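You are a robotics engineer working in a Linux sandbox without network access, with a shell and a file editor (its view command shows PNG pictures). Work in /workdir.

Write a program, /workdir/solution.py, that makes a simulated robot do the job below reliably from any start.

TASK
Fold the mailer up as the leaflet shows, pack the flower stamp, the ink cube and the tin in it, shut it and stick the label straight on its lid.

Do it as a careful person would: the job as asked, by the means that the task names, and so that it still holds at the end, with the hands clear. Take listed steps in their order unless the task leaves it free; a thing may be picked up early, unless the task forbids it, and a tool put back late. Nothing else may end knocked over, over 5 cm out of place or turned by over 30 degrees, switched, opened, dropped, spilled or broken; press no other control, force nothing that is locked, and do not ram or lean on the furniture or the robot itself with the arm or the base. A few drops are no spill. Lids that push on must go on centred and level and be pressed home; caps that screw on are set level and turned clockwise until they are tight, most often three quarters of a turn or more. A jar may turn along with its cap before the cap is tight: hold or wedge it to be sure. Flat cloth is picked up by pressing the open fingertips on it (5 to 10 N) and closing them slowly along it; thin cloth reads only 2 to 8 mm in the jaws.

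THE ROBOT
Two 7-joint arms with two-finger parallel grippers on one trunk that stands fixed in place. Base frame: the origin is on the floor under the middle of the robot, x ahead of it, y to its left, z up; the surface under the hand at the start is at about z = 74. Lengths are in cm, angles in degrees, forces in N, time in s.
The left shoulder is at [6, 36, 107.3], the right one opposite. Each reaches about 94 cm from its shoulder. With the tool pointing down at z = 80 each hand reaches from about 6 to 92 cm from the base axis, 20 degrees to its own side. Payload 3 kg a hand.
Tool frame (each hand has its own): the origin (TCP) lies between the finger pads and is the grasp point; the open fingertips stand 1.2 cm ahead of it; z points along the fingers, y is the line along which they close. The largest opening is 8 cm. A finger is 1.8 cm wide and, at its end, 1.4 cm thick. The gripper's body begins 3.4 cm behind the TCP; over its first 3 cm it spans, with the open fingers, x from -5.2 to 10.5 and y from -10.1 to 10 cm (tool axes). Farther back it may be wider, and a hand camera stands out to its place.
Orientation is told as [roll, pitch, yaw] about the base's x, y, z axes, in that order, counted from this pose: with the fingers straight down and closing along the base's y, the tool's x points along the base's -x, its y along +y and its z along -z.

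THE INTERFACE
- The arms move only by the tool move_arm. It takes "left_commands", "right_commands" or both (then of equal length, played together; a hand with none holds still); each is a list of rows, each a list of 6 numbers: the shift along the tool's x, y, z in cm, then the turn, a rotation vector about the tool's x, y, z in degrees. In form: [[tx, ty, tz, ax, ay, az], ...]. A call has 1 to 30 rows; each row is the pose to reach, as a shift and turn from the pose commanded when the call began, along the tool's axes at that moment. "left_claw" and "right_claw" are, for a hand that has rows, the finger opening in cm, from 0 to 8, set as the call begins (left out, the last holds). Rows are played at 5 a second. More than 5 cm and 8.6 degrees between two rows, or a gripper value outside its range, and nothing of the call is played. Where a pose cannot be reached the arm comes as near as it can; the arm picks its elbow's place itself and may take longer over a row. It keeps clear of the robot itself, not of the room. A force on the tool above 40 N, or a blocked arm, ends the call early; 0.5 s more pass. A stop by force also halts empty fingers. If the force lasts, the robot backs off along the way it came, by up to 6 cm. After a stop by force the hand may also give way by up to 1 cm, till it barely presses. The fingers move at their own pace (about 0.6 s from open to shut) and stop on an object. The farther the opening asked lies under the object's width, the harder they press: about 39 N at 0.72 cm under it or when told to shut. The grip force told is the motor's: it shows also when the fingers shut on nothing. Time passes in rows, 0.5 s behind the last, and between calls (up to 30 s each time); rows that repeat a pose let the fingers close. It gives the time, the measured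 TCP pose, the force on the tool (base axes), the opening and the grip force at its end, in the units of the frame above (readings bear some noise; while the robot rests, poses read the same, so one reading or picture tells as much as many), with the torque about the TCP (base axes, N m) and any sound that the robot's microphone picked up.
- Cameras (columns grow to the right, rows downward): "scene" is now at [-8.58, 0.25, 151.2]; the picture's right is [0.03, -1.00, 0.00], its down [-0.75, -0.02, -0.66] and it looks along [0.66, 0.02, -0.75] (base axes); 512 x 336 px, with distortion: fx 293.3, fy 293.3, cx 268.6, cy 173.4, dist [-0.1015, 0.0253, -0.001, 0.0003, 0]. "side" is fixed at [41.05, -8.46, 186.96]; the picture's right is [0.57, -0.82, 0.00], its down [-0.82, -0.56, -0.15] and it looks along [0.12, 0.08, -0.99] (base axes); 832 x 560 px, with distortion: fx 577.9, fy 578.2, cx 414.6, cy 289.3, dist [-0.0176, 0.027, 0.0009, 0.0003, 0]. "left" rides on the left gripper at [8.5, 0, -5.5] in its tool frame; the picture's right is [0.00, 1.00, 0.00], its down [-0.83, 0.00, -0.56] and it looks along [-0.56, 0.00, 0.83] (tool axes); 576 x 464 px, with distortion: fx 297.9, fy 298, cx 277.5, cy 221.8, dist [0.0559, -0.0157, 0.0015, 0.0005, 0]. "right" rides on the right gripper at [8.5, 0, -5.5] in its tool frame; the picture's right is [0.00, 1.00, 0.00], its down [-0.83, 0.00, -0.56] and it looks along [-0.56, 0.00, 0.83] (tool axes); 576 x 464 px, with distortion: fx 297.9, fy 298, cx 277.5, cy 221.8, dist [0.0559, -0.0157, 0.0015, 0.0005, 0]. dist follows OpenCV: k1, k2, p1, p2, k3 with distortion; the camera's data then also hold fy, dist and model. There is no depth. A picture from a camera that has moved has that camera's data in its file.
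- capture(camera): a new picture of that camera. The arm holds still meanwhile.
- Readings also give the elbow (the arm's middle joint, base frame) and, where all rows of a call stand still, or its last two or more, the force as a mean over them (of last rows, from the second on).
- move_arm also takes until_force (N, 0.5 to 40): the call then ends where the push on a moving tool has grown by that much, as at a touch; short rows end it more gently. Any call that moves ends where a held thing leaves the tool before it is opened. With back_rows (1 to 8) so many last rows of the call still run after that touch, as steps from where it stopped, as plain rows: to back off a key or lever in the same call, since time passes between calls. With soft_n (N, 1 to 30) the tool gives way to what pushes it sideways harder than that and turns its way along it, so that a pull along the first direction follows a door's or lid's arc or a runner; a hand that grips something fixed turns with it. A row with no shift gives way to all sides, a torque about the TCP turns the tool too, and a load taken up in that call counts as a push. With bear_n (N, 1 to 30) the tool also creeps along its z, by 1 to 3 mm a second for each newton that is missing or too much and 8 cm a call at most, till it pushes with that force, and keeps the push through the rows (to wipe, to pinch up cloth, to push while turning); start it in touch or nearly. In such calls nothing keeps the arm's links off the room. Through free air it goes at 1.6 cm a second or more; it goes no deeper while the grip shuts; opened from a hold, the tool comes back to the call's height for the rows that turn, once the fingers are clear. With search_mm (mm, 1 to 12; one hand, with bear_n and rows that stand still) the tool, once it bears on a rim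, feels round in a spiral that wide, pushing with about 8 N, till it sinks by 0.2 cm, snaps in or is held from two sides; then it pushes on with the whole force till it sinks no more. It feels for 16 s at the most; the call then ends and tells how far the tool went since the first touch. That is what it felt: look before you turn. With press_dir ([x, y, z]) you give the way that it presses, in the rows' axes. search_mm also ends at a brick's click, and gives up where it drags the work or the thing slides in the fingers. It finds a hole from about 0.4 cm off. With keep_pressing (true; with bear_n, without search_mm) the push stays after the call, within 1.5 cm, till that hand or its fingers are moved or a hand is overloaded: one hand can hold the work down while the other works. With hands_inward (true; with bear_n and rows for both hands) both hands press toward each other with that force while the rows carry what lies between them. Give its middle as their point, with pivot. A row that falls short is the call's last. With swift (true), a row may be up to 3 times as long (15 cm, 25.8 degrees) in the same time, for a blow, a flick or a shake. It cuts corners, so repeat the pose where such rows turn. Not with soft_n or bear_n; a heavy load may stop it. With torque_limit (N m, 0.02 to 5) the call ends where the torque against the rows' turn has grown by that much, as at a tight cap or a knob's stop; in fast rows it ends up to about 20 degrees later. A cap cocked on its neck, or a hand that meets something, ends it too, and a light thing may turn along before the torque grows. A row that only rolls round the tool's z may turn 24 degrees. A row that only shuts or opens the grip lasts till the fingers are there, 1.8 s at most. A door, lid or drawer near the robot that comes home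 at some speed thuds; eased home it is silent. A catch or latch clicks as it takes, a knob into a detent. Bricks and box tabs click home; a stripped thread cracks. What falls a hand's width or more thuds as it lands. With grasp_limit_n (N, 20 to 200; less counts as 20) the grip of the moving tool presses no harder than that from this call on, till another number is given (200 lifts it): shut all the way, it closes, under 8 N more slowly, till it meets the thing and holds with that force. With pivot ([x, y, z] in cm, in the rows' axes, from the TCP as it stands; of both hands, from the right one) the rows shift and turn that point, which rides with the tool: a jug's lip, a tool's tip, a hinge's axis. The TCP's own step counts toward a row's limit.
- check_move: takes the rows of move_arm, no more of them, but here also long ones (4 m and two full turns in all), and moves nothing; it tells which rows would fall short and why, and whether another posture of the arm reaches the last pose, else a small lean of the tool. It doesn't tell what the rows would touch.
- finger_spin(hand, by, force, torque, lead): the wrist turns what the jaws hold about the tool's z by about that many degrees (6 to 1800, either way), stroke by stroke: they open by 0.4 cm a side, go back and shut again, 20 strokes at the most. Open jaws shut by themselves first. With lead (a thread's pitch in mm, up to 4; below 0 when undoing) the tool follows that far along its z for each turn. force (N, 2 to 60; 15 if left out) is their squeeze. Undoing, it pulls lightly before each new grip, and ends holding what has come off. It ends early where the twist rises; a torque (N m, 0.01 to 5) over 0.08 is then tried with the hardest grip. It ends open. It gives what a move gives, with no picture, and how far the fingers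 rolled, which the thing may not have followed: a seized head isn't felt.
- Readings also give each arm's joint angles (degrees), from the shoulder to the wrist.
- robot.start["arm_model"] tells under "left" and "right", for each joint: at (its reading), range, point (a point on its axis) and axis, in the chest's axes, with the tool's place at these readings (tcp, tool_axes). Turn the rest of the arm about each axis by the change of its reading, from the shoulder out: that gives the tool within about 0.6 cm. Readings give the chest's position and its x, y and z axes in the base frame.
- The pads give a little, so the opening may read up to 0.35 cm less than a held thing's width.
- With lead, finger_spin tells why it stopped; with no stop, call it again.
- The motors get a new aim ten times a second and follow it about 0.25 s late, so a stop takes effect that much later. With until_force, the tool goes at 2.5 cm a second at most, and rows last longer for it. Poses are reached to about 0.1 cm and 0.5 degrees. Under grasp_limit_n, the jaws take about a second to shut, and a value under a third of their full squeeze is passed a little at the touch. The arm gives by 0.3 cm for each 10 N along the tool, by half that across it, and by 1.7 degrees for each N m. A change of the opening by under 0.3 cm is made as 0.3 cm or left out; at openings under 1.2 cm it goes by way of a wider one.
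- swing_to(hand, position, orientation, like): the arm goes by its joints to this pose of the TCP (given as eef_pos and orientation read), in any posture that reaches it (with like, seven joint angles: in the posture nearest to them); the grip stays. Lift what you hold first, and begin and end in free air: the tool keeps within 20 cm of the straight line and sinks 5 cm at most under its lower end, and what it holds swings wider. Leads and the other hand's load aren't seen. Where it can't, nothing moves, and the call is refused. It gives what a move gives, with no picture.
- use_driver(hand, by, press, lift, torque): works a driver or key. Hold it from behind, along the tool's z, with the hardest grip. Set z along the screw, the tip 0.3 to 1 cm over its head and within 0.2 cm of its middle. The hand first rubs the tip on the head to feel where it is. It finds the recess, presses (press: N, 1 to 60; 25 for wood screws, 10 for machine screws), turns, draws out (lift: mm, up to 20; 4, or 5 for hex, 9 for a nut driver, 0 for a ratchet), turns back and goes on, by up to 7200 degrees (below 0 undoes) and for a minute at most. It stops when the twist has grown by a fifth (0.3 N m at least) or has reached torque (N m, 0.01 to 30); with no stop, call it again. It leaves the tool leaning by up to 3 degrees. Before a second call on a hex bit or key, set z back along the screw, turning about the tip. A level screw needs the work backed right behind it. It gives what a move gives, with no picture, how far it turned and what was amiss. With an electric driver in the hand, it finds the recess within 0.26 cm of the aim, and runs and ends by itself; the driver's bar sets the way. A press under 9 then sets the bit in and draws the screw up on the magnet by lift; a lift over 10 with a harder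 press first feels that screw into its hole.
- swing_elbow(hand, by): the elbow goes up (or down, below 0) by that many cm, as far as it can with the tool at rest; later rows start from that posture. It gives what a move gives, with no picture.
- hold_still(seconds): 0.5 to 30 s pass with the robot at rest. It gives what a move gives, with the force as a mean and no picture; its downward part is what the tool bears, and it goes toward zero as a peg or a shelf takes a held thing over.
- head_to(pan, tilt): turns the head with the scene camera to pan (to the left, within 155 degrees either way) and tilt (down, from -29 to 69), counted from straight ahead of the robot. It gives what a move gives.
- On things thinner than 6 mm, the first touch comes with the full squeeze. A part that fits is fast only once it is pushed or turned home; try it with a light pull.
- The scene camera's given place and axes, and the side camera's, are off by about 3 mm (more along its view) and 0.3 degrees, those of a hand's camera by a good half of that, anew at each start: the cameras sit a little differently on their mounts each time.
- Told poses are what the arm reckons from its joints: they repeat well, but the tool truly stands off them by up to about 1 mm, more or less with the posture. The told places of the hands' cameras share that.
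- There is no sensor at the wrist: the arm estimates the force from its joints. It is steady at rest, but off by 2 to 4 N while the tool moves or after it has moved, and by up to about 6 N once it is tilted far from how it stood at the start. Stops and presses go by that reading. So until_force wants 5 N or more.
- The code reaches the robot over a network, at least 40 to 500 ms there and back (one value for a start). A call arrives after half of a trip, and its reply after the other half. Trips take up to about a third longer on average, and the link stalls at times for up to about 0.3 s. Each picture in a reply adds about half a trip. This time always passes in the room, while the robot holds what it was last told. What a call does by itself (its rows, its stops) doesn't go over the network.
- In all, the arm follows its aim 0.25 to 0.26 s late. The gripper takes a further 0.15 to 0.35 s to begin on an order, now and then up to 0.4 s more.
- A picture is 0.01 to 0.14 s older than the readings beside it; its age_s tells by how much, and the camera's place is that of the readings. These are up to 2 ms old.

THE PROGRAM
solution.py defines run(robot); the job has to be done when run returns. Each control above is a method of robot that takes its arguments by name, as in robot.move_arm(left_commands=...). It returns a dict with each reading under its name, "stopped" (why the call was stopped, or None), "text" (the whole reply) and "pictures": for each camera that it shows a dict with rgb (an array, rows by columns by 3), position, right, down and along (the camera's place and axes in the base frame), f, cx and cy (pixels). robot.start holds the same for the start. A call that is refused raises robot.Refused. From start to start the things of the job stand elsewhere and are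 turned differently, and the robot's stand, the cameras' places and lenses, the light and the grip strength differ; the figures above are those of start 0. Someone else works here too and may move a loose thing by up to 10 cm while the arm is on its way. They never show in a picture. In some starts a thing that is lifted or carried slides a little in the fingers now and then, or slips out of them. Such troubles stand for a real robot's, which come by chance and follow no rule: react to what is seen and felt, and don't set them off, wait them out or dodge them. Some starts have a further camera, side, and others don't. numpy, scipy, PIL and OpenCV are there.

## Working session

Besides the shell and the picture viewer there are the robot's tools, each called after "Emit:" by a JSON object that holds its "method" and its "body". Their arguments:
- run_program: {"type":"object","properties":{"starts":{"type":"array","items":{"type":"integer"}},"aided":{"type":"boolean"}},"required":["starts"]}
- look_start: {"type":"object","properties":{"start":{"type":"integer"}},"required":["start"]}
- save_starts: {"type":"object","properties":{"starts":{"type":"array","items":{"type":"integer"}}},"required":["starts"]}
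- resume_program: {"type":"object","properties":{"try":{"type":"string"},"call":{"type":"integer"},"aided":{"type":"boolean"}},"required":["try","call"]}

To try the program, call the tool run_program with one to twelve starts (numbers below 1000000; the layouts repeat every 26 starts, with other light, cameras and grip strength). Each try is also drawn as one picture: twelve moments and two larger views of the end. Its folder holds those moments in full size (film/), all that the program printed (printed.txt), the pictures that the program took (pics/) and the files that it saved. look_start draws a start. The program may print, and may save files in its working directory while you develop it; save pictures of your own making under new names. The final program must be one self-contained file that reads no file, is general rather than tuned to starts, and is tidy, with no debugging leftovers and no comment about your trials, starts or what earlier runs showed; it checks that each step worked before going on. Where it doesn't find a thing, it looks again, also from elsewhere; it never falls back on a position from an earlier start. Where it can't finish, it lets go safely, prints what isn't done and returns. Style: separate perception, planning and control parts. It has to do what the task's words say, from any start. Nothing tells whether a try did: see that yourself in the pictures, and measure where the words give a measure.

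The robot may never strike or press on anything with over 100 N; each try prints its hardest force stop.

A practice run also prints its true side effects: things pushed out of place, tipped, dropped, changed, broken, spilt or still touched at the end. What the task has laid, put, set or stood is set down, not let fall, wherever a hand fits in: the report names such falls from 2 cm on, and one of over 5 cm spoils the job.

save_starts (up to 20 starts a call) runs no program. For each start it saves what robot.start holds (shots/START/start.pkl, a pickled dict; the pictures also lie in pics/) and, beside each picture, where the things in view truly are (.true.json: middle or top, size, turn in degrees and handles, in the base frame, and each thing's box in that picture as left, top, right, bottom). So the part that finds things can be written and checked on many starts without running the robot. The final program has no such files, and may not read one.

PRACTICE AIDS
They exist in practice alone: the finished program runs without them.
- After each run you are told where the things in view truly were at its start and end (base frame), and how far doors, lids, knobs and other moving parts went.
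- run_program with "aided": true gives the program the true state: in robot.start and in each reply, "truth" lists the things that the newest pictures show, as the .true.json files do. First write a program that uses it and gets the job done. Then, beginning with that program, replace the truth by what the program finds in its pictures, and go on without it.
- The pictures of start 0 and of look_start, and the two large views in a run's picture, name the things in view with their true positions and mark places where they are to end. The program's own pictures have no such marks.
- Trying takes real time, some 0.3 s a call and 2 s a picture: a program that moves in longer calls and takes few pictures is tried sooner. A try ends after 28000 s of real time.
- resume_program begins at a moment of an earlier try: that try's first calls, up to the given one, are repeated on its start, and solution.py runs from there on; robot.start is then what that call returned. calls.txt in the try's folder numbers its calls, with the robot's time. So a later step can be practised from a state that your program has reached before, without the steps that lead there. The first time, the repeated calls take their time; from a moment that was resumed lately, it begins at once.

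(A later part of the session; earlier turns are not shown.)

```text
truly, at the start (base frame, cm): mailer middle [40.3, 1.4, 74.1], turned -90.0 degrees; flower stamp middle [45.5, 33.7, 75.8], turned -159.0 degrees; mailer inside top [40.7, 1.4, 74.2], turned -90.0 degrees; ink cube middle [43.1, 41.7, 75.8], turned -169.0 degrees; tin middle [40.7, 49.6, 75.7], turned -163.0 degrees; label middle [48.8, -22.0, 81.5], turned -106.0 degrees; project board middle [43.1, 41.7, 74.4], turned -163.0 degrees; mailer lid middle [58.0, 1.3, 74.1], turned to -0.0 degrees (shut 90.0, open 0.0); mailer tuck flap middle [66.6, 1.3, 74.1], turned to -0.0 degrees (shut 90.0, open 0.0); leaflet middle [83.8, 2.8, 87.3], turned -91.0 degrees; mailer left lid wing middle [58.2, 11.4, 74.1], turned to 0.0 degrees (shut 90.0, open 0.0); mailer right lid wing middle [58.2, -8.8, 74.1], turned to 0.0 degrees (shut 90.0, open 0.0); mailer back wall middle [49.2, 1.3, 74.1], turned to -0.0 degrees (shut 90.0, open 0.0); mailer left inner wall middle [40.3, 19.7, 74.1], turned to 0.0 degrees (shut 90.0, open 0.0); mailer left back ear middle [49.1, 12.3, 74.1], turned to 0.0 degrees (shut 90.0, open 0.0); mailer right back ear middle [49.0, -9.6, 74.1], turned to 0.0 degrees (shut 90.0, open 0.0)
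truly, at the end (base frame, cm): mailer middle [45.8, 16.4, 74.1], turned -98.0 degrees; flower stamp middle [43.5, 14.5, 75.1], turned -99.0 degrees; mailer inside top [46.2, 16.4, 74.2], turned -98.0 degrees; ink cube middle [44.4, 19.8, 75.1], turned -101.0 degrees; tin middle [48.0, 16.7, 75.0], turned -130.0 degrees; label middle [45.9, 14.5, 80.2], turned -98.0 degrees; mailer lid middle [45.9, 16.4, 80.1], turned to 91.5 degrees (shut 90.0, open 0.0); mailer right wall top middle [44.6, 8.1, 80.3], turned to 87.7 degrees (shut 90.0, open 0.0); mailer right lid wing middle [44.7, 9.1, 77.8], turned to 98.8 degrees (shut 90.0, open 0.0); mailer back wall middle [51.6, 15.6, 77.2], turned to 90.6 degrees (shut 90.0, open 0.0); mailer left wall top middle [47.1, 24.7, 80.3], turned to 95.4 degrees (shut 90.0, open 0.0); mailer right inner wall middle [44.6, 8.4, 77.3], turned to 91.7 degrees (shut 90.0, open 0.0); mailer right outer wall middle [44.6, 7.9, 77.2], turned to 89.6 degrees (shut 90.0, open 0.0); mailer right back ear middle [47.8, 7.7, 77.0], turned to 89.5 degrees (shut 90.0, open 0.0); mailer tuck flap middle [40.2, 17.3, 77.1], turned to 88.1 degrees (shut 90.0, open 0.0); mailer front wall middle [40.0, 17.3, 77.2], turned to 89.5 degrees (shut 90.0, open 0.0)
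truly, parts that move: mailer lid turns from 90 (shut) to 0 (open) degrees: -0 at the start, -5.4 to 91.5 on the way, 91.5 at the end; mailer tuck flap turns from 90 (shut) to 0 (open) degrees: -0 at the start, -0 to 111.1 on the way, 88.1 at the end; mailer left lid wing turns from 90 (shut) to 0 (open) degrees: 0 at the start, -1.4 to 167.3 on the way, 97.8 at the end; mailer right lid wing turns from 90 (shut) to 0 (open) degrees: 0 at the start, -1.3 to 168.5 on the way, 98.8 at the end; mailer back wall turns from 90 (shut) to 0 (open) degrees: -0 at the start, -0 to 145 on the way, 90.6 at the end; mailer left inner wall turns from 90 (shut) to 0 (open) degrees: 0 at the start, 0 to 134.5 on the way, 83.8 at the end; mailer left back ear turns from 90 (shut) to 0 (open) degrees: 0 at the start, -9.3 to 151.1 on the way, 89.5 at the end; mailer right back ear turns from 90 (shut) to 0 (open) degrees: 0 at the start, -9.3 to 157.1 on the way, 89.5 at the end

start 111: the program ran to its end; ended at 1086 s after 440 calls; force stops 3, the hardest at 40 N; side effects: none; picture: runs/070_start111/film.png
truly, at the start (base frame, cm): mailer middle [40.9, 0.2, 74.1], turned -105.0 degrees; flower stamp middle [42.4, 42.5, 75.8], turned 46.0 degrees; mailer inside top [41.3, 0.1, 74.2], turned -105.0 degrees; ink cube middle [48.0, 36.3, 75.8], turned 36.0 degrees; tin middle [53.5, 30.1, 75.7], turned 42.0 degrees; label middle [47.6, -30.3, 81.5], turned -107.0 degrees; mailer right lid wing middle [55.6, -14.2, 74.1], turned to 0.0 degrees (shut 90.0, open 0.0); mailer lid middle [58.1, -4.5, 74.1], turned to 0.0 degrees (shut 90.0, open 0.0); mailer right back ear middle [46.6, -12.7, 74.1], turned to 0.0 degrees (shut 90.0, open 0.0); label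 feeder middle [51.7, -31.5, 77.7], turned -107.0 degrees; mailer tuck flap middle [66.3, -6.7, 74.1], turned to -0.0 degrees (shut 90.0, open 0.0); project board middle [48.0, 36.3, 74.4], turned 42.0 degrees; mailer back wall middle [49.6, -2.1, 74.1], turned to -0.0 degrees (shut 90.0, open 0.0); mailer right outer wall middle [37.9, -11.1, 74.1], turned to -0.0 degrees (shut 90.0, open 0.0); mailer right wall top middle [37.0, -14.3, 74.1], turned to 0.0 degrees (shut 90.0, open 0.0); mailer left lid wing middle [60.9, 5.2, 74.1], turned to 0.0 degrees (shut 90.0, open 0.0)
truly, at the end (base frame, cm): mailer middle [47.0, 10.6, 74.1], turned -93.0 degrees; flower stamp middle [44.4, 8.5, 75.1], turned 87.0 degrees; mailer inside top [47.4, 10.6, 74.2], turned -93.0 degrees; ink cube middle [44.8, 14.0, 75.1], turned 87.0 degrees; tin middle [48.6, 11.2, 75.0], turned 79.0 degrees; label middle [47.1, 8.6, 80.2], turned -92.0 degrees; mailer lid middle [47.1, 10.6, 80.1], turned to 91.5 degrees (shut 90.0, open 0.0); mailer right wall top middle [46.6, 2.3, 80.3], turned to 95.6 degrees (shut 90.0, open 0.0); mailer right lid wing middle [46.7, 3.1, 77.8], turned to 96.4 degrees (shut 90.0, open 0.0); mailer back wall middle [52.8, 10.3, 77.2], turned to 90.6 degrees (shut 90.0, open 0.0); mailer left wall top middle [47.4, 19.0, 80.3], turned to 94.8 degrees (shut 90.0, open 0.0); mailer right inner wall middle [46.6, 2.6, 77.2], turned to 83.7 degrees (shut 90.0, open 0.0); mailer right outer wall middle [46.6, 2.0, 77.2], turned to 89.6 degrees (shut 90.0, open 0.0); mailer right back ear middle [49.8, 2.1, 77.0], turned to 89.5 degrees (shut 90.0, open 0.0); mailer tuck flap middle [41.4, 10.9, 77.1], turned to 88.1 degrees (shut 90.0, open 0.0); mailer front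 wall middle [41.2, 10.9, 77.2], turned to 89.5 degrees (shut 90.0, open 0.0)
truly, parts that move: mailer right lid wing turns from 90 (shut) to 0 (open) degrees: 0 at the start, -1.3 to 164.6 on the way, 96.4 at the end; mailer lid turns from 90 (shut) to 0 (open) degrees: 0 at the start, -4.5 to 91.5 on the way, 91.5 at the end; mailer right back ear turns from 90 (shut) to 0 (open) degrees: 0 at the start, -12.2 to 154.9 on the way, 89.5 at the end; mailer tuck flap turns from 90 (shut) to 0 (open) degrees: -0 at the start, -0 to 113.9 on the way, 88.1 at the end; mailer back wall turns from 90 (shut) to 0 (open) degrees: -0 at the start, -0 to 146.4 on the way, 90.6 at the end; mailer right outer wall turns from 90 (shut) to 0 (open) degrees: -0 at the start, -3.1 to 90.5 on the way, 89.6 at the end; mailer right wall top turns from 90 (shut) to 0 (open) degrees: 0 at the start, -3.3 to 96.9 on the way, 95.6 at the end; mailer left lid wing turns from 90 (shut) to 0 (open) degrees: 0 at the start, -1.4 to 164.1 on the way, 96.5 at the end

start 79: the program ran to its end; ended at 873 s after 403 calls; force stops 1, the hardest at 40 N; side effects: none; picture: runs/070_start79/film.png
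truly, at the start (base frame, cm): mailer middle [60.8, -3.3, 74.1], turned -19.0 degrees; flower stamp middle [55.2, 48.7, 75.8], turned 38.0 degrees; mailer inside top [60.9, -2.9, 74.2], turned -19.0 degrees; ink cube middle [59.9, 41.8, 75.8], turned 28.0 degrees; tin middle [64.6, 35.0, 75.7], turned 34.0 degrees; label middle [59.7, -28.0, 81.5], turned -90.0 degrees; mailer front wall middle [57.9, -11.7, 74.1], turned to 0.0 degrees (shut 90.0, open 0.0); mailer right front ear middle [68.3, -15.1, 74.1], turned to -0.0 degrees (shut 90.0, open 0.0); label feeder middle [64.0, -28.0, 77.7], turned -90.0 degrees; mailer right outer wall middle [71.9, -7.0, 74.1], turned to -0.0 degrees (shut 90.0, open 0.0); mailer right wall top middle [75.0, -8.1, 74.1], turned to 0.0 degrees (shut 90.0, open 0.0); project board middle [59.9, 41.8, 74.4], turned 34.0 degrees; mailer right inner wall middle [78.1, -9.1, 74.1], turned to 0.0 degrees (shut 90.0, open 0.0); mailer left front ear middle [47.6, -8.1, 74.1], turned to -0.0 degrees (shut 90.0, open 0.0); mailer back wall middle [63.7, 5.2, 74.1], turned to -0.0 degrees (shut 90.0, open 0.0); mailer right back ear middle [74.0, 1.6, 74.1], turned to 0.0 degrees (shut 90.0, open 0.0)
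truly, at the end (base frame, cm): mailer middle [47.2, 11.1, 74.1], turned -93.0 degrees; flower stamp middle [45.0, 9.3, 75.1], turned 88.0 degrees; mailer inside top [47.6, 11.1, 74.2], turned -93.0 degrees; ink cube middle [45.1, 14.6, 75.1], turned 86.0 degrees; tin middle [48.9, 12.0, 75.0], turned 73.0 degrees; label middle [47.7, 9.2, 80.2], turned -93.0 degrees; mailer lid middle [47.2, 11.1, 80.1], turned to 91.5 degrees (shut 90.0, open 0.0); mailer right wall top middle [46.7, 2.7, 80.3], turned to 95.9 degrees (shut 90.0, open 0.0); mailer right lid wing middle [46.8, 3.7, 77.8], turned to 97.7 degrees (shut 90.0, open 0.0); mailer back wall middle [53.0, 10.8, 77.2], turned to 90.6 degrees (shut 90.0, open 0.0); mailer left wall top middle [47.6, 19.5, 80.3], turned to 88.1 degrees (shut 90.0, open 0.0); mailer right inner wall middle [46.7, 3.0, 77.2], turned to 83.4 degrees (shut 90.0, open 0.0); mailer right outer wall middle [46.7, 2.5, 77.2], turned to 89.6 degrees (shut 90.0, open 0.0); mailer right back ear middle [49.9, 2.6, 77.0], turned to 89.5 degrees (shut 90.0, open 0.0); mailer tuck flap middle [41.5, 11.4, 77.1], turned to 88.1 degrees (shut 90.0, open 0.0); mailer front wall middle [41.3, 11.4, 77.2], turned to 89.5 degrees (shut 90.0, open 0.0)
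truly, parts that move: mailer front wall turns from 90 (shut) to 0 (open) degrees: 0 at the start, 0 to 145.9 on the way, 89.5 at the end; mailer right front ear turns from 90 (shut) to 0 (open) degrees: -0 at the start, -10.3 to 163.9 on the way, 89.5 at the end; mailer right outer wall turns from 90 (shut) to 0 (open) degrees: -0 at the start, -3.9 to 90.4 on the way, 89.6 at the end; mailer right wall top turns from 90 (shut) to 0 (open) degrees: 0 at the start, -3.3 to 96.7 on the way, 95.9 at the end; mailer right inner wall turns from 90 (shut) to 0 (open) degrees: 0 at the start, 0 to 136.7 on the way, 83.4 at the end; mailer left front ear turns from 90 (shut) to 0 (open) degrees: -0 at the start, -10.3 to 153.2 on the way, 89.5 at the end; mailer back wall turns from 90 (shut) to 0 (open) degrees: -0 at the start, -0 to 141.4 on the way, 90.6 at the end; mailer right back ear turns from 90 (shut) to 0 (open) degrees: 0 at the start, -4.6 to 156.2 on the way, 89.5 at the end

start 102: the program ran to its end; ended at 925 s after 422 calls; force stops 3, the hardest at 40 N; side effects: none; picture: runs/070_start102/film.png
truly, at the start (base frame, cm): mailer middle [54.4, -13.2, 74.1], turned -32.0 degrees; flower stamp middle [43.8, 13.9, 75.8], turned -175.0 degrees; mailer inside top [54.6, -12.8, 74.2], turned -32.0 degrees; ink cube middle [43.7, 22.2, 75.8], turned 175.0 degrees; tin middle [43.5, 30.5, 75.7], turned -179.0 degrees; label middle [57.7, -40.4, 81.5], turned -120.0 degrees; project board middle [43.7, 22.2, 74.4], turned -179.0 degrees; label feeder middle [61.4, -42.5, 77.7], turned -120.0 degrees; mailer left lid wing middle [55.5, 7.4, 74.1], turned to 0.0 degrees (shut 90.0, open 0.0); mailer right front ear middle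 [59.0, -26.4, 74.1], turned to -0.0 degrees (shut 90.0, open 0.0); mailer tuck flap middle [68.5, 9.1, 74.1], turned to -0.0 degrees (shut 90.0, open 0.0); mailer left back ear middle [49.9, 0.1, 74.1], turned to 0.0 degrees (shut 90.0, open 0.0); mailer right wall top middle [67.1, -21.2, 74.1], turned to 0.0 degrees (shut 90.0, open 0.0); mailer right inner wall middle [69.9, -22.9, 74.1], turned to 0.0 degrees (shut 90.0, open 0.0); mailer lid middle [63.9, 1.9, 74.1], turned to 0.0 degrees (shut 90.0, open 0.0); mailer right outer wall middle [64.3, -19.4, 74.1], turned to -0.0 degrees (shut 90.0, open 0.0)
truly, at the end (base frame, cm): mailer middle [47.1, -0.1, 74.1], turned -94.0 degrees; flower stamp middle [45.0, -1.9, 75.1], turned -94.0 degrees; mailer inside top [47.5, -0.1, 74.2], turned -94.0 degrees; ink cube middle [45.3, 3.5, 75.1], turned 175.0 degrees; tin middle [49.1, 0.6, 75.0], turned -143.0 degrees; label middle [47.0, -2.2, 80.2], turned -94.0 degrees; mailer lid middle [47.1, -0.1, 80.1], turned to 91.5 degrees (shut 90.0, open 0.0); mailer right wall top middle [46.5, -8.5, 80.3], turned to 95.8 degrees (shut 90.0, open 0.0); mailer right lid wing middle [46.5, -7.4, 77.8], turned to 99.7 degrees (shut 90.0, open 0.0); mailer left wall top middle [47.7, 8.3, 80.3], turned to 87.7 degrees (shut 90.0, open 0.0); mailer back wall middle [52.9, -0.5, 77.2], turned to 90.6 degrees (shut 90.0, open 0.0); mailer right inner wall middle [46.5, -8.2, 77.2], turned to 83.5 degrees (shut 90.0, open 0.0); mailer right outer wall middle [46.5, -8.7, 77.2], turned to 89.6 degrees (shut 90.0, open 0.0); mailer right back ear middle [49.7, -8.7, 77.0], turned to 89.5 degrees (shut 90.0, open 0.0); mailer tuck flap middle [41.4, 0.3, 77.1], turned to 88.1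 degrees (shut 90.0, open 0.0); mailer front wall middle [41.2, 0.3, 77.2], turned to 89.4 degrees (shut 90.0, open 0.0)
truly, parts that move: mailer left lid wing turns from 90 (shut) to 0 (open) degrees: 0 at the start, -2.7 to 166.5 on the way, 98 at the end; mailer right front ear turns from 90 (shut) to 0 (open) degrees: -0 at the start, -9.2 to 161.1 on the way, 89.5 at the end; mailer tuck flap turns from 90 (shut) to 0 (open) degrees: -0 at the start, -0 to 113.4 on the way, 88.1 at the end; mailer left back ear turns from 90 (shut) to 0 (open) degrees: 0 at the start, -9.8 to 149.3 on the way, 89.5 at the end; mailer right wall top turns from 90 (shut) to 0 (open) degrees: 0 at the start, -3.4 to 96.5 on the way, 95.8 at the end; mailer right inner wall turns from 90 (shut) to 0 (open) degrees: 0 at the start, 0 to 141.7 on the way, 83.5 at the end; mailer lid turns from 90 (shut) to 0 (open) degrees: 0 at the start, -4.7 to 91.5 on the way, 91.5 at the end; mailer right outer wall turns from 90 (shut) to 0 (open) degrees: -0 at the start, -1.9 to 90.4 on the way, 89.6 at the end

start 87: the program ran to its end; ended at 1046 s after 408 calls; force stops 2, the hardest at 40 N; side effects: none; picture: runs/070_start87/film.png
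truly, at the start (base frame, cm): mailer middle [43.2, 7.6, 74.1], turned -64.0 degrees; flower stamp middle [51.9, 34.4, 75.9], turned -73.0 degrees; mailer inside top [43.6, 7.8, 74.2], turned -64.0 degrees; ink cube middle [43.8, 32.5, 75.9], turned -83.0 degrees; tin middle [35.7, 30.6, 75.9], turned -77.0 degrees; label middle [52.8, -28.7, 81.5], turned -84.0 degrees; mailer right back ear middle [55.9, 1.6, 74.1], turned to -0.0 degrees (shut 90.0, open 0.0); mailer right wall top middle [49.8, -5.9, 74.1], turned to 0.0 degrees (shut 90.0, open 0.0); mailer right inner wall middle [51.3, -8.8, 74.1], turned to 0.0 degrees (shut 90.0, open 0.0); mailer right outer wall middle [48.4, -2.9, 74.1], turned to -0.0 degrees (shut 90.0, open 0.0); mailer right lid wing middle [63.8, 6.4, 74.1], turned to 0.0 degrees (shut 90.0, open 0.0); mailer right front ear middle [40.1, -6.1, 74.1], turned to -0.0 degrees (shut 90.0, open 0.0); mailer back wall middle [51.3, 11.5, 74.1], turned to 0.0 degrees (shut 90.0, open 0.0); mailer lid middle [59.2, 15.4, 74.1], turned to 0.0 degrees (shut 90.0, open 0.0); label feeder middle [57.0, -28.2, 77.7], turned -84.0 degrees; mailer front wall middle [35.2, 3.7, 74.1], turned to -0.0 degrees (shut 90.0, open 0.0)
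truly, at the end (base frame, cm): mailer middle [45.0, 10.6, 74.1], turned -95.0 degrees; flower stamp middle [42.7, 8.6, 75.1], turned -95.0 degrees; mailer inside top [45.4, 10.6, 74.2], turned -95.0 degrees; ink cube middle [43.2, 14.2, 75.1], turned -96.0 degrees; tin middle [46.7, 11.3, 75.0], turned 98.0 degrees; label middle [45.0, 8.6, 80.2], turned -95.0 degrees; mailer lid middle [45.1, 10.6, 80.1], turned to 91.5 degrees (shut 90.0, open 0.0); mailer right wall top middle [44.4, 2.3, 80.3], turned to 95.7 degrees (shut 90.0, open 0.0); mailer right lid wing middle [44.4, 3.3, 77.8], turned to 99.5 degrees (shut 90.0, open 0.0); mailer back wall middle [50.8, 10.2, 77.2], turned to 90.6 degrees (shut 90.0, open 0.0); mailer left wall top middle [45.7, 19.0, 80.3], turned to 86.6 degrees (shut 90.0, open 0.0); mailer right inner wall middle [44.4, 2.5, 77.2], turned to 83.6 degrees (shut 90.0, open 0.0); mailer right outer wall middle [44.3, 2.0, 77.2], turned to 89.6 degrees (shut 90.0, open 0.0); mailer right back ear middle [47.6, 2.0, 77.0], turned to 89.5 degrees (shut 90.0, open 0.0); mailer tuck flap middle [39.4, 11.1, 77.1], turned to 88.1 degrees (shut 90.0, open 0.0); mailer front wall middle [39.2, 11.1, 77.2], turned to 89.5 degrees (shut 90.0, open 0.0)
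truly, parts that move: mailer right back ear turns from 90 (shut) to 0 (open) degrees: -0 at the start, -12.5 to 155.5 on the way, 89.5 at the end; mailer right wall top turns from 90 (shut) to 0 (open) degrees: 0 at the start, -3.4 to 97 on the way, 95.7 at the end; mailer right inner wall turns from 90 (shut) to 0 (open) degrees: 0 at the start, 0 to 142.6 on the way, 83.6 at the end; mailer right outer wall turns from 90 (shut) to 0 (open) degrees: -0 at the start, -4.2 to 90.5 on the way, 89.6 at the end; mailer right lid wing turns from 90 (shut) to 0 (open) degrees: 0 at the start, -1.4 to 169.7 on the way, 99.5 at the end; mailer right front ear turns from 90 (shut) to 0 (open) degrees: -0 at the start, -9.9 to 158 on the way, 89.5 at the end; mailer back wall turns from 90 (shut) to 0 (open) degrees: 0 at the start, 0 to 146.6 on the way, 90.6 at the end; mailer lid turns from 90 (shut) to 0 (open) degrees: 0 at the start, -4.5 to 91.5 on the way, 91.5 at the end

start 90: the program ran to its end; ended at 917 s after 389 calls; force stops 0; side effects: none; picture: runs/070_start90/film.png
truly, at the start (base frame, cm): mailer middle [49.5, 3.7, 74.1], turned 138.0 degrees; flower stamp middle [53.2, 31.7, 75.8], turned 64.0 degrees; mailer inside top [49.2, 3.4, 74.2], turned 138.0 degrees; ink cube middle [60.3, 27.5, 75.8], turned 54.0 degrees; tin middle [67.5, 23.3, 75.7], turned 60.0 degrees; label middle [53.0, -34.8, 81.5], turned -59.0 degrees; project board middle [60.3, 27.5, 74.4], turned 60.0 degrees; mailer left back ear middle [51.8, -10.2, 74.1], turned to 0.0 degrees (shut 90.0, open 0.0); mailer left wall top middle [60.7, -6.3, 74.1], turned to 0.0 degrees (shut 90.0, open 0.0); mailer left inner wall middle [63.2, -8.5, 74.1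], turned to 0.0 degrees (shut 90.0, open 0.0); mailer left outer wall middle [58.2, -4.1, 74.1], turned to -0.0 degrees (shut 90.0, open 0.0); mailer left lid wing middle [45.1, -16.4, 74.1], turned to 0.0 degrees (shut 90.0, open 0.0); label feeder middle [56.7, -32.6, 77.7], turned -59.0 degrees; mailer left front ear middle [63.5, 3.0, 74.1], turned to -0.0 degrees (shut 90.0, open 0.0); mailer back wall middle [43.6, -3.0, 74.1], turned to -0.0 degrees (shut 90.0, open 0.0); mailer lid middle [37.7, -9.6, 74.1], turned to 0.0 degrees (shut 90.0, open 0.0)
truly, at the end (base frame, cm): mailer middle [45.3, 7.6, 74.1], turned -94.0 degrees; flower stamp middle [43.8, 5.2, 75.1], turned 87.0 degrees; mailer inside top [45.7, 7.6, 74.2], turned -94.0 degrees; ink cube middle [44.4, 10.6, 75.1], turned 85.0 degrees; tin middle [47.8, 7.7, 75.9], turned 93.0 degrees; label middle [45.6, 5.4, 80.2], turned -94.0 degrees; mailer lid middle [45.4, 7.6, 80.1], turned to 91.5 degrees (shut 90.0, open 0.0); mailer right wall top middle [44.8, -0.7, 80.3], turned to 85.7 degrees (shut 90.0, open 0.0); mailer right lid wing middle [44.9, 0.3, 77.8], turned to 99.4 degrees (shut 90.0, open 0.0); mailer back wall middle [51.2, 7.2, 77.2], turned to 90.6 degrees (shut 90.0, open 0.0); mailer left wall top middle [45.9, 16.0, 80.3], turned to 95.8 degrees (shut 90.0, open 0.0); mailer right inner wall middle [44.8, -0.4, 77.3], turned to 93.6 degrees (shut 90.0, open 0.0); mailer right outer wall middle [44.8, -1.0, 77.2], turned to 89.6 degrees (shut 90.0, open 0.0); mailer right back ear middle [48.0, -0.9, 77.0], turned to 89.5 degrees (shut 90.0, open 0.0); mailer tuck flap middle [39.7, 8.0, 77.1], turned to 88.1 degrees (shut 90.0, open 0.0); mailer front wall middle [39.5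, 8.0, 77.2], turned to 89.5 degrees (shut 90.0, open 0.0)
truly, parts that move: mailer left back ear turns from 90 (shut) to 0 (open) degrees: 0 at the start, -7.9 to 151.3 on the way, 89.5 at the end; mailer left wall top turns from 90 (shut) to 0 (open) degrees: 0 at the start, -3.4 to 96.6 on the way, 95.8 at the end; mailer left inner wall turns from 90 (shut) to 0 (open) degrees: 0 at the start, 0 to 136.9 on the way, 83.4 at the end; mailer left outer wall turns from 90 (shut) to 0 (open) degrees: -0 at the start, -0.8 to 90.5 on the way, 89.6 at the end; mailer left lid wing turns from 90 (shut) to 0 (open) degrees: 0 at the start, -1.4 to 167.6 on the way, 98.7 at the end; mailer left front ear turns from 90 (shut) to 0 (open) degrees: -0 at the start, -13.3 to 154.3 on the way, 89.5 at the end; mailer back wall turns from 90 (shut) to 0 (open) degrees: -0 at the start, -0 to 144.3 on the way, 90.6 at the end; mailer lid turns from 90 (shut) to 0 (open) degrees: 0 at the start, -7.6 to 91.5 on the way, 91.5 at the end

start 83: the program ran to its end; ended at 978 s after 398 calls; force stops 0; side effects: none; picture: runs/070_start83/film.png
truly, at the start (base frame, cm): mailer middle [54.8, -21.5, 74.1], turned -13.0 degrees; flower stamp middle [63.0, 15.7, 75.8], turned -111.0 degrees; mailer inside top [54.9, -21.1, 74.2], turned -13.0 degrees; ink cube middle [55.5, 19.2, 75.8], turned -121.0 degrees; tin middle [47.9, 22.7, 75.7], turned -115.0 degrees; label middle [59.8, -49.3, 81.5], turned -66.0 degrees; mailer front wall middle [52.7, -30.1, 74.1], turned to 0.0 degrees (shut 90.0, open 0.0); mailer right front ear middle [63.4, -32.5, 74.1], turned to -0.0 degrees (shut 90.0, open 0.0); mailer left front ear middle [42.1, -27.5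, 74.1], turned to -0.0 degrees (shut 90.0, open 0.0); mailer right outer wall middle [66.1, -24.1, 74.1], turned to -0.0 degrees (shut 90.0, open 0.0); label feeder middle [63.7, -47.6, 77.7], turned -66.0 degrees; mailer right wall top middle [69.4, -24.9, 74.1], turned to 0.0 degrees (shut 90.0, open 0.0); mailer left outer wall middle [43.4, -18.8, 74.1], turned to -0.0 degrees (shut 90.0, open 0.0); project board middle [55.5, 19.2, 74.4], turned -115.0 degrees; mailer tuck flap middle [60.8, 4.2, 74.1], turned to -0.0 degrees (shut 90.0, open 0.0); mailer back wall middle [56.8, -12.7, 74.1], turned to -0.0 degrees (shut 90.0, open 0.0)
truly, at the end (base frame, cm): mailer middle [46.9, -1.2, 74.1], turned -94.0 degrees; flower stamp middle [44.3, -3.3, 75.1], turned -94.0 degrees; mailer inside top [47.3, -1.3, 74.2], turned -94.0 degrees; ink cube middle [44.8, 2.3, 75.1], turned -94.0 degrees; tin middle [48.5, -0.5, 75.0], turned -79.0 degrees; label middle [46.9, -3.3, 80.2], turned -94.0 degrees; mailer lid middle [47.0, -1.2, 80.1], turned to 91.5 degrees (shut 90.0, open 0.0); mailer right wall top middle [46.4, -9.6, 80.3], turned to 92.0 degrees (shut 90.0, open 0.0); mailer right lid wing middle [46.4, -8.6, 77.8], turned to 98.4 degrees (shut 90.0, open 0.0); mailer back wall middle [52.8, -1.6, 77.2], turned to 90.6 degrees (shut 90.0, open 0.0); mailer left wall top middle [47.5, 7.1, 80.3], turned to 88.6 degrees (shut 90.0, open 0.0); mailer right inner wall middle [46.4, -9.3, 77.2], turned to 87.3 degrees (shut 90.0, open 0.0); mailer right outer wall middle [46.4, -9.8, 77.2], turned to 89.6 degrees (shut 90.0, open 0.0); mailer right back ear middle [49.6, -9.8, 77.0], turned to 89.5 degrees (shut 90.0, open 0.0); mailer tuck flap middle [41.3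, -0.9, 77.1], turned to 88.1 degrees (shut 90.0, open 0.0); mailer front wall middle [41.1, -0.9, 77.2], turned to 89.5 degrees (shut 90.0, open 0.0)
truly, parts that move: mailer front wall turns from 90 (shut) to 0 (open) degrees: 0 at the start, 0 to 145 on the way, 89.5 at the end; mailer right front ear turns from 90 (shut) to 0 (open) degrees: -0 at the start, -8.6 to 161.6 on the way, 89.5 at the end; mailer left front ear turns from 90 (shut) to 0 (open) degrees: -0 at the start, -8.6 to 154.8 on the way, 89.5 at the end; mailer right outer wall turns from 90 (shut) to 0 (open) degrees: -0 at the start, -3.3 to 90.5 on the way, 89.6 at the end; mailer right wall top turns from 90 (shut) to 0 (open) degrees: 0 at the start, -3.6 to 93.3 on the way, 92 at the end; mailer left outer wall turns from 90 (shut) to 0 (open) degrees: -0 at the start, -0.4 to 90.8 on the way, 89.6 at the end; mailer tuck flap turns from 90 (shut) to 0 (open) degrees: -0 at the start, -0 to 113.7 on the way, 88.1 at the end; mailer back wall turns from 90 (shut) to 0 (open) degrees: -0 at the start, -0 to 145.4 on the way, 90.6 at the end

start 86: the program ran to its end; ended at 835 s after 382 calls; force stops 1, the hardest at 40 N; side effects: none; picture: runs/070_start86/film.png
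truly, at the start (base frame, cm): mailer middle [49.5, -3.4, 74.1], turned -72.0 degrees; flower stamp middle [41.0, 23.3, 75.8], turned 99.0 degrees; mailer inside top [49.8, -3.3, 74.2], turned -72.0 degrees; ink cube middle [49.3, 24.0, 75.8], turned 89.0 degrees; tin middle [57.6, 24.8, 75.7], turned 95.0 degrees; label middle [58.1, -37.4, 81.5], turned -94.0 degrees; mailer right wall top middle [54.1, -17.7, 74.1], turned to 0.0 degrees (shut 90.0, open 0.0); mailer right inner wall middle [55.1, -20.8, 74.1], turned to 0.0 degrees (shut 90.0, open 0.0); mailer right outer wall middle [53.0, -14.5, 74.1], turned to -0.0 degrees (shut 90.0, open 0.0); project board middle [49.3, 24.0, 74.4], turned 95.0 degrees; mailer right back ear middle [61.2, -11.1, 74.1], turned to 0.0 degrees (shut 90.0, open 0.0); mailer right front ear middle [44.4, -16.5, 74.1], turned to -0.0 degrees (shut 90.0, open 0.0); label feeder middle [62.4, -37.7, 77.7], turned -94.0 degrees; mailer back wall middle [58.0, -0.7, 74.1], turned to -0.0 degrees (shut 90.0, open 0.0); mailer right lid wing middle [69.6, -7.5, 74.1], turned to 0.0 degrees (shut 90.0, open 0.0); mailer front wall middle [41.0, -6.1, 74.1], turned to 0.0 degrees (shut 90.0, open 0.0)
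truly, at the end (base frame, cm): mailer middle [47.2, 2.4, 74.1], turned -91.0 degrees; flower stamp middle [45.0, 0.1, 75.1], turned 89.0 degrees; mailer inside top [47.6, 2.4, 74.2], turned -91.0 degrees; ink cube middle [45.2, 5.9, 75.1], turned 85.0 degrees; tin middle [49.1, 3.4, 75.0], turned 138.0 degrees; label middle [58.1, -37.4, 81.5], turned -94.0 degrees; label feeder middle [62.4, -37.7, 77.7], turned -94.0 degrees; woodblock middle [72.5, -60.0, 75.2], turned -85.0 degrees; dabber middle [64.5, -65.5, 77.4], turned 90.0 degrees; mailer right back ear middle [50.3, -6.0, 77.0], turned to 89.5 degrees (shut 90.0, open 0.0); mailer right wall top middle [47.1, -6.0, 80.3], turned to 95.2 degrees (shut 90.0, open 0.0); mailer right outer wall middle [47.1, -6.2, 77.2], turned to 89.6 degrees (shut 90.0, open 0.0); mailer right inner wall middle [47.1, -5.7, 77.2], turned to 84.1 degrees (shut 90.0, open 0.0); mailer right lid wing middle [47.1, -5.0, 77.8], turned to 98.2 degrees (shut 90.0, open 0.0); paint middle [72.0, -70.5, 76.5], turned -90.0 degrees; mailer back wall middle [53.0, 2.3, 77.2], turned to 90.6 degrees (shut 90.0, open 0.0)
truly, parts that move: mailer right wall top turns from 90 (shut) to 0 (open) degrees: 0 at the start, -3.4 to 96.4 on the way, 95.2 at the end; mailer right inner wall turns from 90 (shut) to 0 (open) degrees: 0 at the start, 0 to 141.9 on the way, 84.1 at the end; mailer right outer wall turns from 90 (shut) to 0 (open) degrees: -0 at the start, -1.9 to 90.5 on the way, 89.6 at the end; mailer right back ear turns from 90 (shut) to 0 (open) degrees: 0 at the start, -9.9 to 155.3 on the way, 89.5 at the end; mailer right front ear turns from 90 (shut) to 0 (open) degrees: -0 at the start, -10 to 157 on the way, 89.5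 at the end; mailer back wall turns from 90 (shut) to 0 (open) degrees: -0 at the start, -0 to 145.3 on the way, 90.6 at the end; mailer right lid wing turns from 90 (shut) to 0 (open) degrees: 0 at the start, -1.3 to 167.7 on the way, 98.2 at the end; mailer front wall turns from 90 (shut) to 0 (open) degrees: 0 at the start, 0 to 145.7 on the way, 89.3 at the end

start 82: the program ran to its end; ended at 975 s after 389 calls; force stops 0; side effects: none; picture: runs/070_start82/film.png
truly, at the start (base frame, cm): mailer middle [54.6, -9.7, 74.1], turned -95.0 degrees; flower stamp middle [54.9, 19.7, 75.8], turned 156.0 degrees; mailer inside top [55.0, -9.8, 74.2], turned -95.0 degrees; ink cube middle [58.8, 27.0, 75.8], turned 146.0 degrees; tin middle [62.7, 34.3, 75.7], turned 152.0 degrees; label middle [62.4, -38.6, 81.5], turned -98.0 degrees; mailer right back ear middle [62.4, -21.4, 74.1], turned to 0.0 degrees (shut 90.0, open 0.0); mailer right wall top middle [53.3, -24.7, 74.1], turned to 0.0 degrees (shut 90.0, open 0.0); mailer right outer wall middle [53.6, -21.4, 74.1], turned to -0.0 degrees (shut 90.0, open 0.0); mailer right inner wall middle [53.0, -28.0, 74.1], turned to 0.0 degrees (shut 90.0, open 0.0); label feeder middle [66.6, -39.2, 77.7], turned -98.0 degrees; mailer right lid wing middle [71.6, -21.3, 74.1], turned to 0.0 degrees (shut 90.0, open 0.0); project board middle [58.8, 27.0, 74.4], turned 152.0 degrees; mailer back wall middle [63.5, -10.5, 74.1], turned to -0.0 degrees (shut 90.0, open 0.0); mailer right front ear middle [44.9, -19.9, 74.1], turned to -0.0 degrees (shut 90.0, open 0.0); mailer lid middle [72.3, -11.3, 74.1], turned to -0.0 degrees (shut 90.0, open 0.0)
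truly, at the end (base frame, cm): mailer middle [46.3, 0.3, 74.1], turned -93.0 degrees; flower stamp middle [44.3, -1.8, 75.1], turned -93.0 degrees; mailer inside top [46.7, 0.2, 74.2], turned -93.0 degrees; ink cube middle [44.4, 3.7, 75.1], turned 173.0 degrees; tin middle [48.3, 1.0, 75.0], turned -168.0 degrees; label middle [46.5, -1.5, 80.2], turned -93.0 degrees; mailer lid middle [46.4, 0.3, 80.1], turned to 91.5 degrees (shut 90.0, open 0.0); mailer right wall top middle [45.9, -8.1, 80.3], turned to 93.6 degrees (shut 90.0, open 0.0); mailer right lid wing middle [45.9, -7.2, 77.8], turned to 98.1 degrees (shut 90.0, open 0.0); mailer back wall middle [52.2, -0.1, 77.2], turned to 90.6 degrees (shut 90.0, open 0.0); mailer left wall top middle [46.8, 8.6, 80.3], turned to 94.4 degrees (shut 90.0, open 0.0); mailer right inner wall middle [45.9, -7.8, 77.2], turned to 85.8 degrees (shut 90.0, open 0.0); mailer right outer wall middle [45.9, -8.3, 77.2], turned to 89.6 degrees (shut 90.0, open 0.0); mailer right back ear middle [49.1, -8.3, 77.0], turned to 89.5 degrees (shut 90.0, open 0.0); mailer tuck flap middle [40.7, 0.6, 77.1], turned to 88.1 degrees (shut 90.0, open 0.0); mailer front wall middle [40.5, 0.6, 77.2], turned to 89.4 degrees (shut 90.0, open 0.0)
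truly, parts that move: mailer right back ear turns from 90 (shut) to 0 (open) degrees: 0 at the start, -10.8 to 158.7 on the way, 89.5 at the end; mailer right wall top turns from 90 (shut) to 0 (open) degrees: 0 at the start, -3.6 to 94.9 on the way, 93.6 at the end; mailer right outer wall turns from 90 (shut) to 0 (open) degrees: -0 at the start, -2.3 to 90.5 on the way, 89.6 at the end; mailer right inner wall turns from 90 (shut) to 0 (open) degrees: 0 at the start, 0 to 142.8 on the way, 85.8 at the end; mailer right lid wing turns from 90 (shut) to 0 (open) degrees: 0 at the start, -1.3 to 166.9 on the way, 98.1 at the end; mailer back wall turns from 90 (shut) to 0 (open) degrees: -0 at the start, -0 to 145.7 on the way, 90.6 at the end; mailer right front ear turns from 90 (shut) to 0 (open) degrees: -0 at the start, -11.7 to 156.5 on the way, 89.5 at the end; mailer lid turns from 90 (shut) to 0 (open) degrees: -0 at the start, -6.3 to 91.5 on the way, 91.5 at the end
```

```bash
cd /workdir; for s in 117 123 120 86 90 101 111 79 102 87 83 82; do echo "== $s"; grep -E "RETRY|TROUBLE|SLIPPED|BAD LOOK|UNWIND|label at|efused" runs/070_start$s/log.txt | cut -c1-220; done
```

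```text
== 117
   RETRY the lid does not stay shut
   TROUBLE ['run', '<module>', 'shut_lid', 'persist', '<run_path>.Trouble: the lid does not stay shut'] [[-92, 47, 103, 132, -49, 71, -52], [-33, 49, 86, 109, -52, 75, -20]]
== 123
   TROUBLE ['persist', 'attempt', 'draw_side_up', '<run_path>.Trouble: the inner wall is not in the jaws'] [[-50, 52, 70, 145, -80, 49, 86], [-60, 62, 61, 145, -92, 40, -14]]
   RETRY the left side did not lock
   RETRY the left side did not lock
   RETRY the left side did not lock
   RETRY the left side did not lock
   TROUBLE ['run', '<module>', 'fold_side', 'lock_side', 'persist', '<run_path>.Trouble: the left side did not lock'] [[-85, 61, 101, 142, -63, 73, 57], [-58, 58, 61, 146, -91, 39, -13]]
== 120
   TROUBLE ['persist', 'attempt', 'press_lid', 'go_aside', 'go', 'go', 'move', '<run_path>.Trouble: a move was cut short'] [[-76, 38, 83, 161, -74, 39, -16], [-20, 67, 62, 118, -82, 28, 2]]
   refused                       ^^^^^^^^^^^^^^^^^^^^^^^^^^^^^^^^^^^^^^
Refused: it found no way there; nothing moved
   TROUBLE ['run', '<module>', 'stick_label', 'fetch_label', 'peel_label', '<run_path>.Trouble: the label is out of reach'] [[-104, 83, 103, 141, -75, 92, -52], [-9, -7, -20, 125, -2, 61, -28]]
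== 86
   RETRY the back wall does not stand
   TROUBLE ['run', '<module>', 'stick_label', 'fetch_label', 'peel_label', 'go', 'move', '<run_path>.Trouble: a move was cut short'] [[65, 86, -10, 24, -46, 51, -2], [-15, -6, -14, 124, -2, 62, -28]]
== 90
   BAD LOOK
   BAD LOOK
   BAD LOOK
   BAD LOOK
   BAD LOOK
   label at (array([0.04, 0.1 , 0.  ]), np.float64(-1.1539641788999683e-15))
== 101
   TROUBLE ['persist', 'attempt', 'press_lid', 'go_aside', 'go', 'go', 'move', '<run_path>.Trouble: a move was cut short'] [[-77, 39, 82, 161, -74, 40, -20], [-18, 64, 61, 120, -84, 26, 8]]
   label at (array([ 0.03, -0.2 ,  0.  ]), np.float64(-0.5000000000000107))
== 111
   TROUBLE ['persist', 'attempt', 'draw_side_up', '<run_path>.Trouble: the inner wall is not in the jaws'] [[-54, 50, 70, 146, -80, 47, 83], [-55, 63, 62, 143, -93, 41, -8]]
   RETRY the left side did not rise
   label at (array([-0.05,  0.05,  0.  ]), np.float64(0.9999999999999887))
== 79
   label at (array([-0.02,  0.4 ,  0.  ]), np.float64(1.3246842188374646e-15))
== 102
   label at (array([0.4 , 0.03, 0.  ]), np.float64(-1.794404257522497e-15))
== 87
   label at (array([-0.05,  0.05,  0.  ]), np.float64(-0.49999999999999056))
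== 83
   label at (array([0.2 , 0.01, 0.  ]), np.float64(-0.5000000000000073))
== 82
   label at (array([-0.14, -0.16,  0.  ]), np.float64(5.855521585575387e-15))
```

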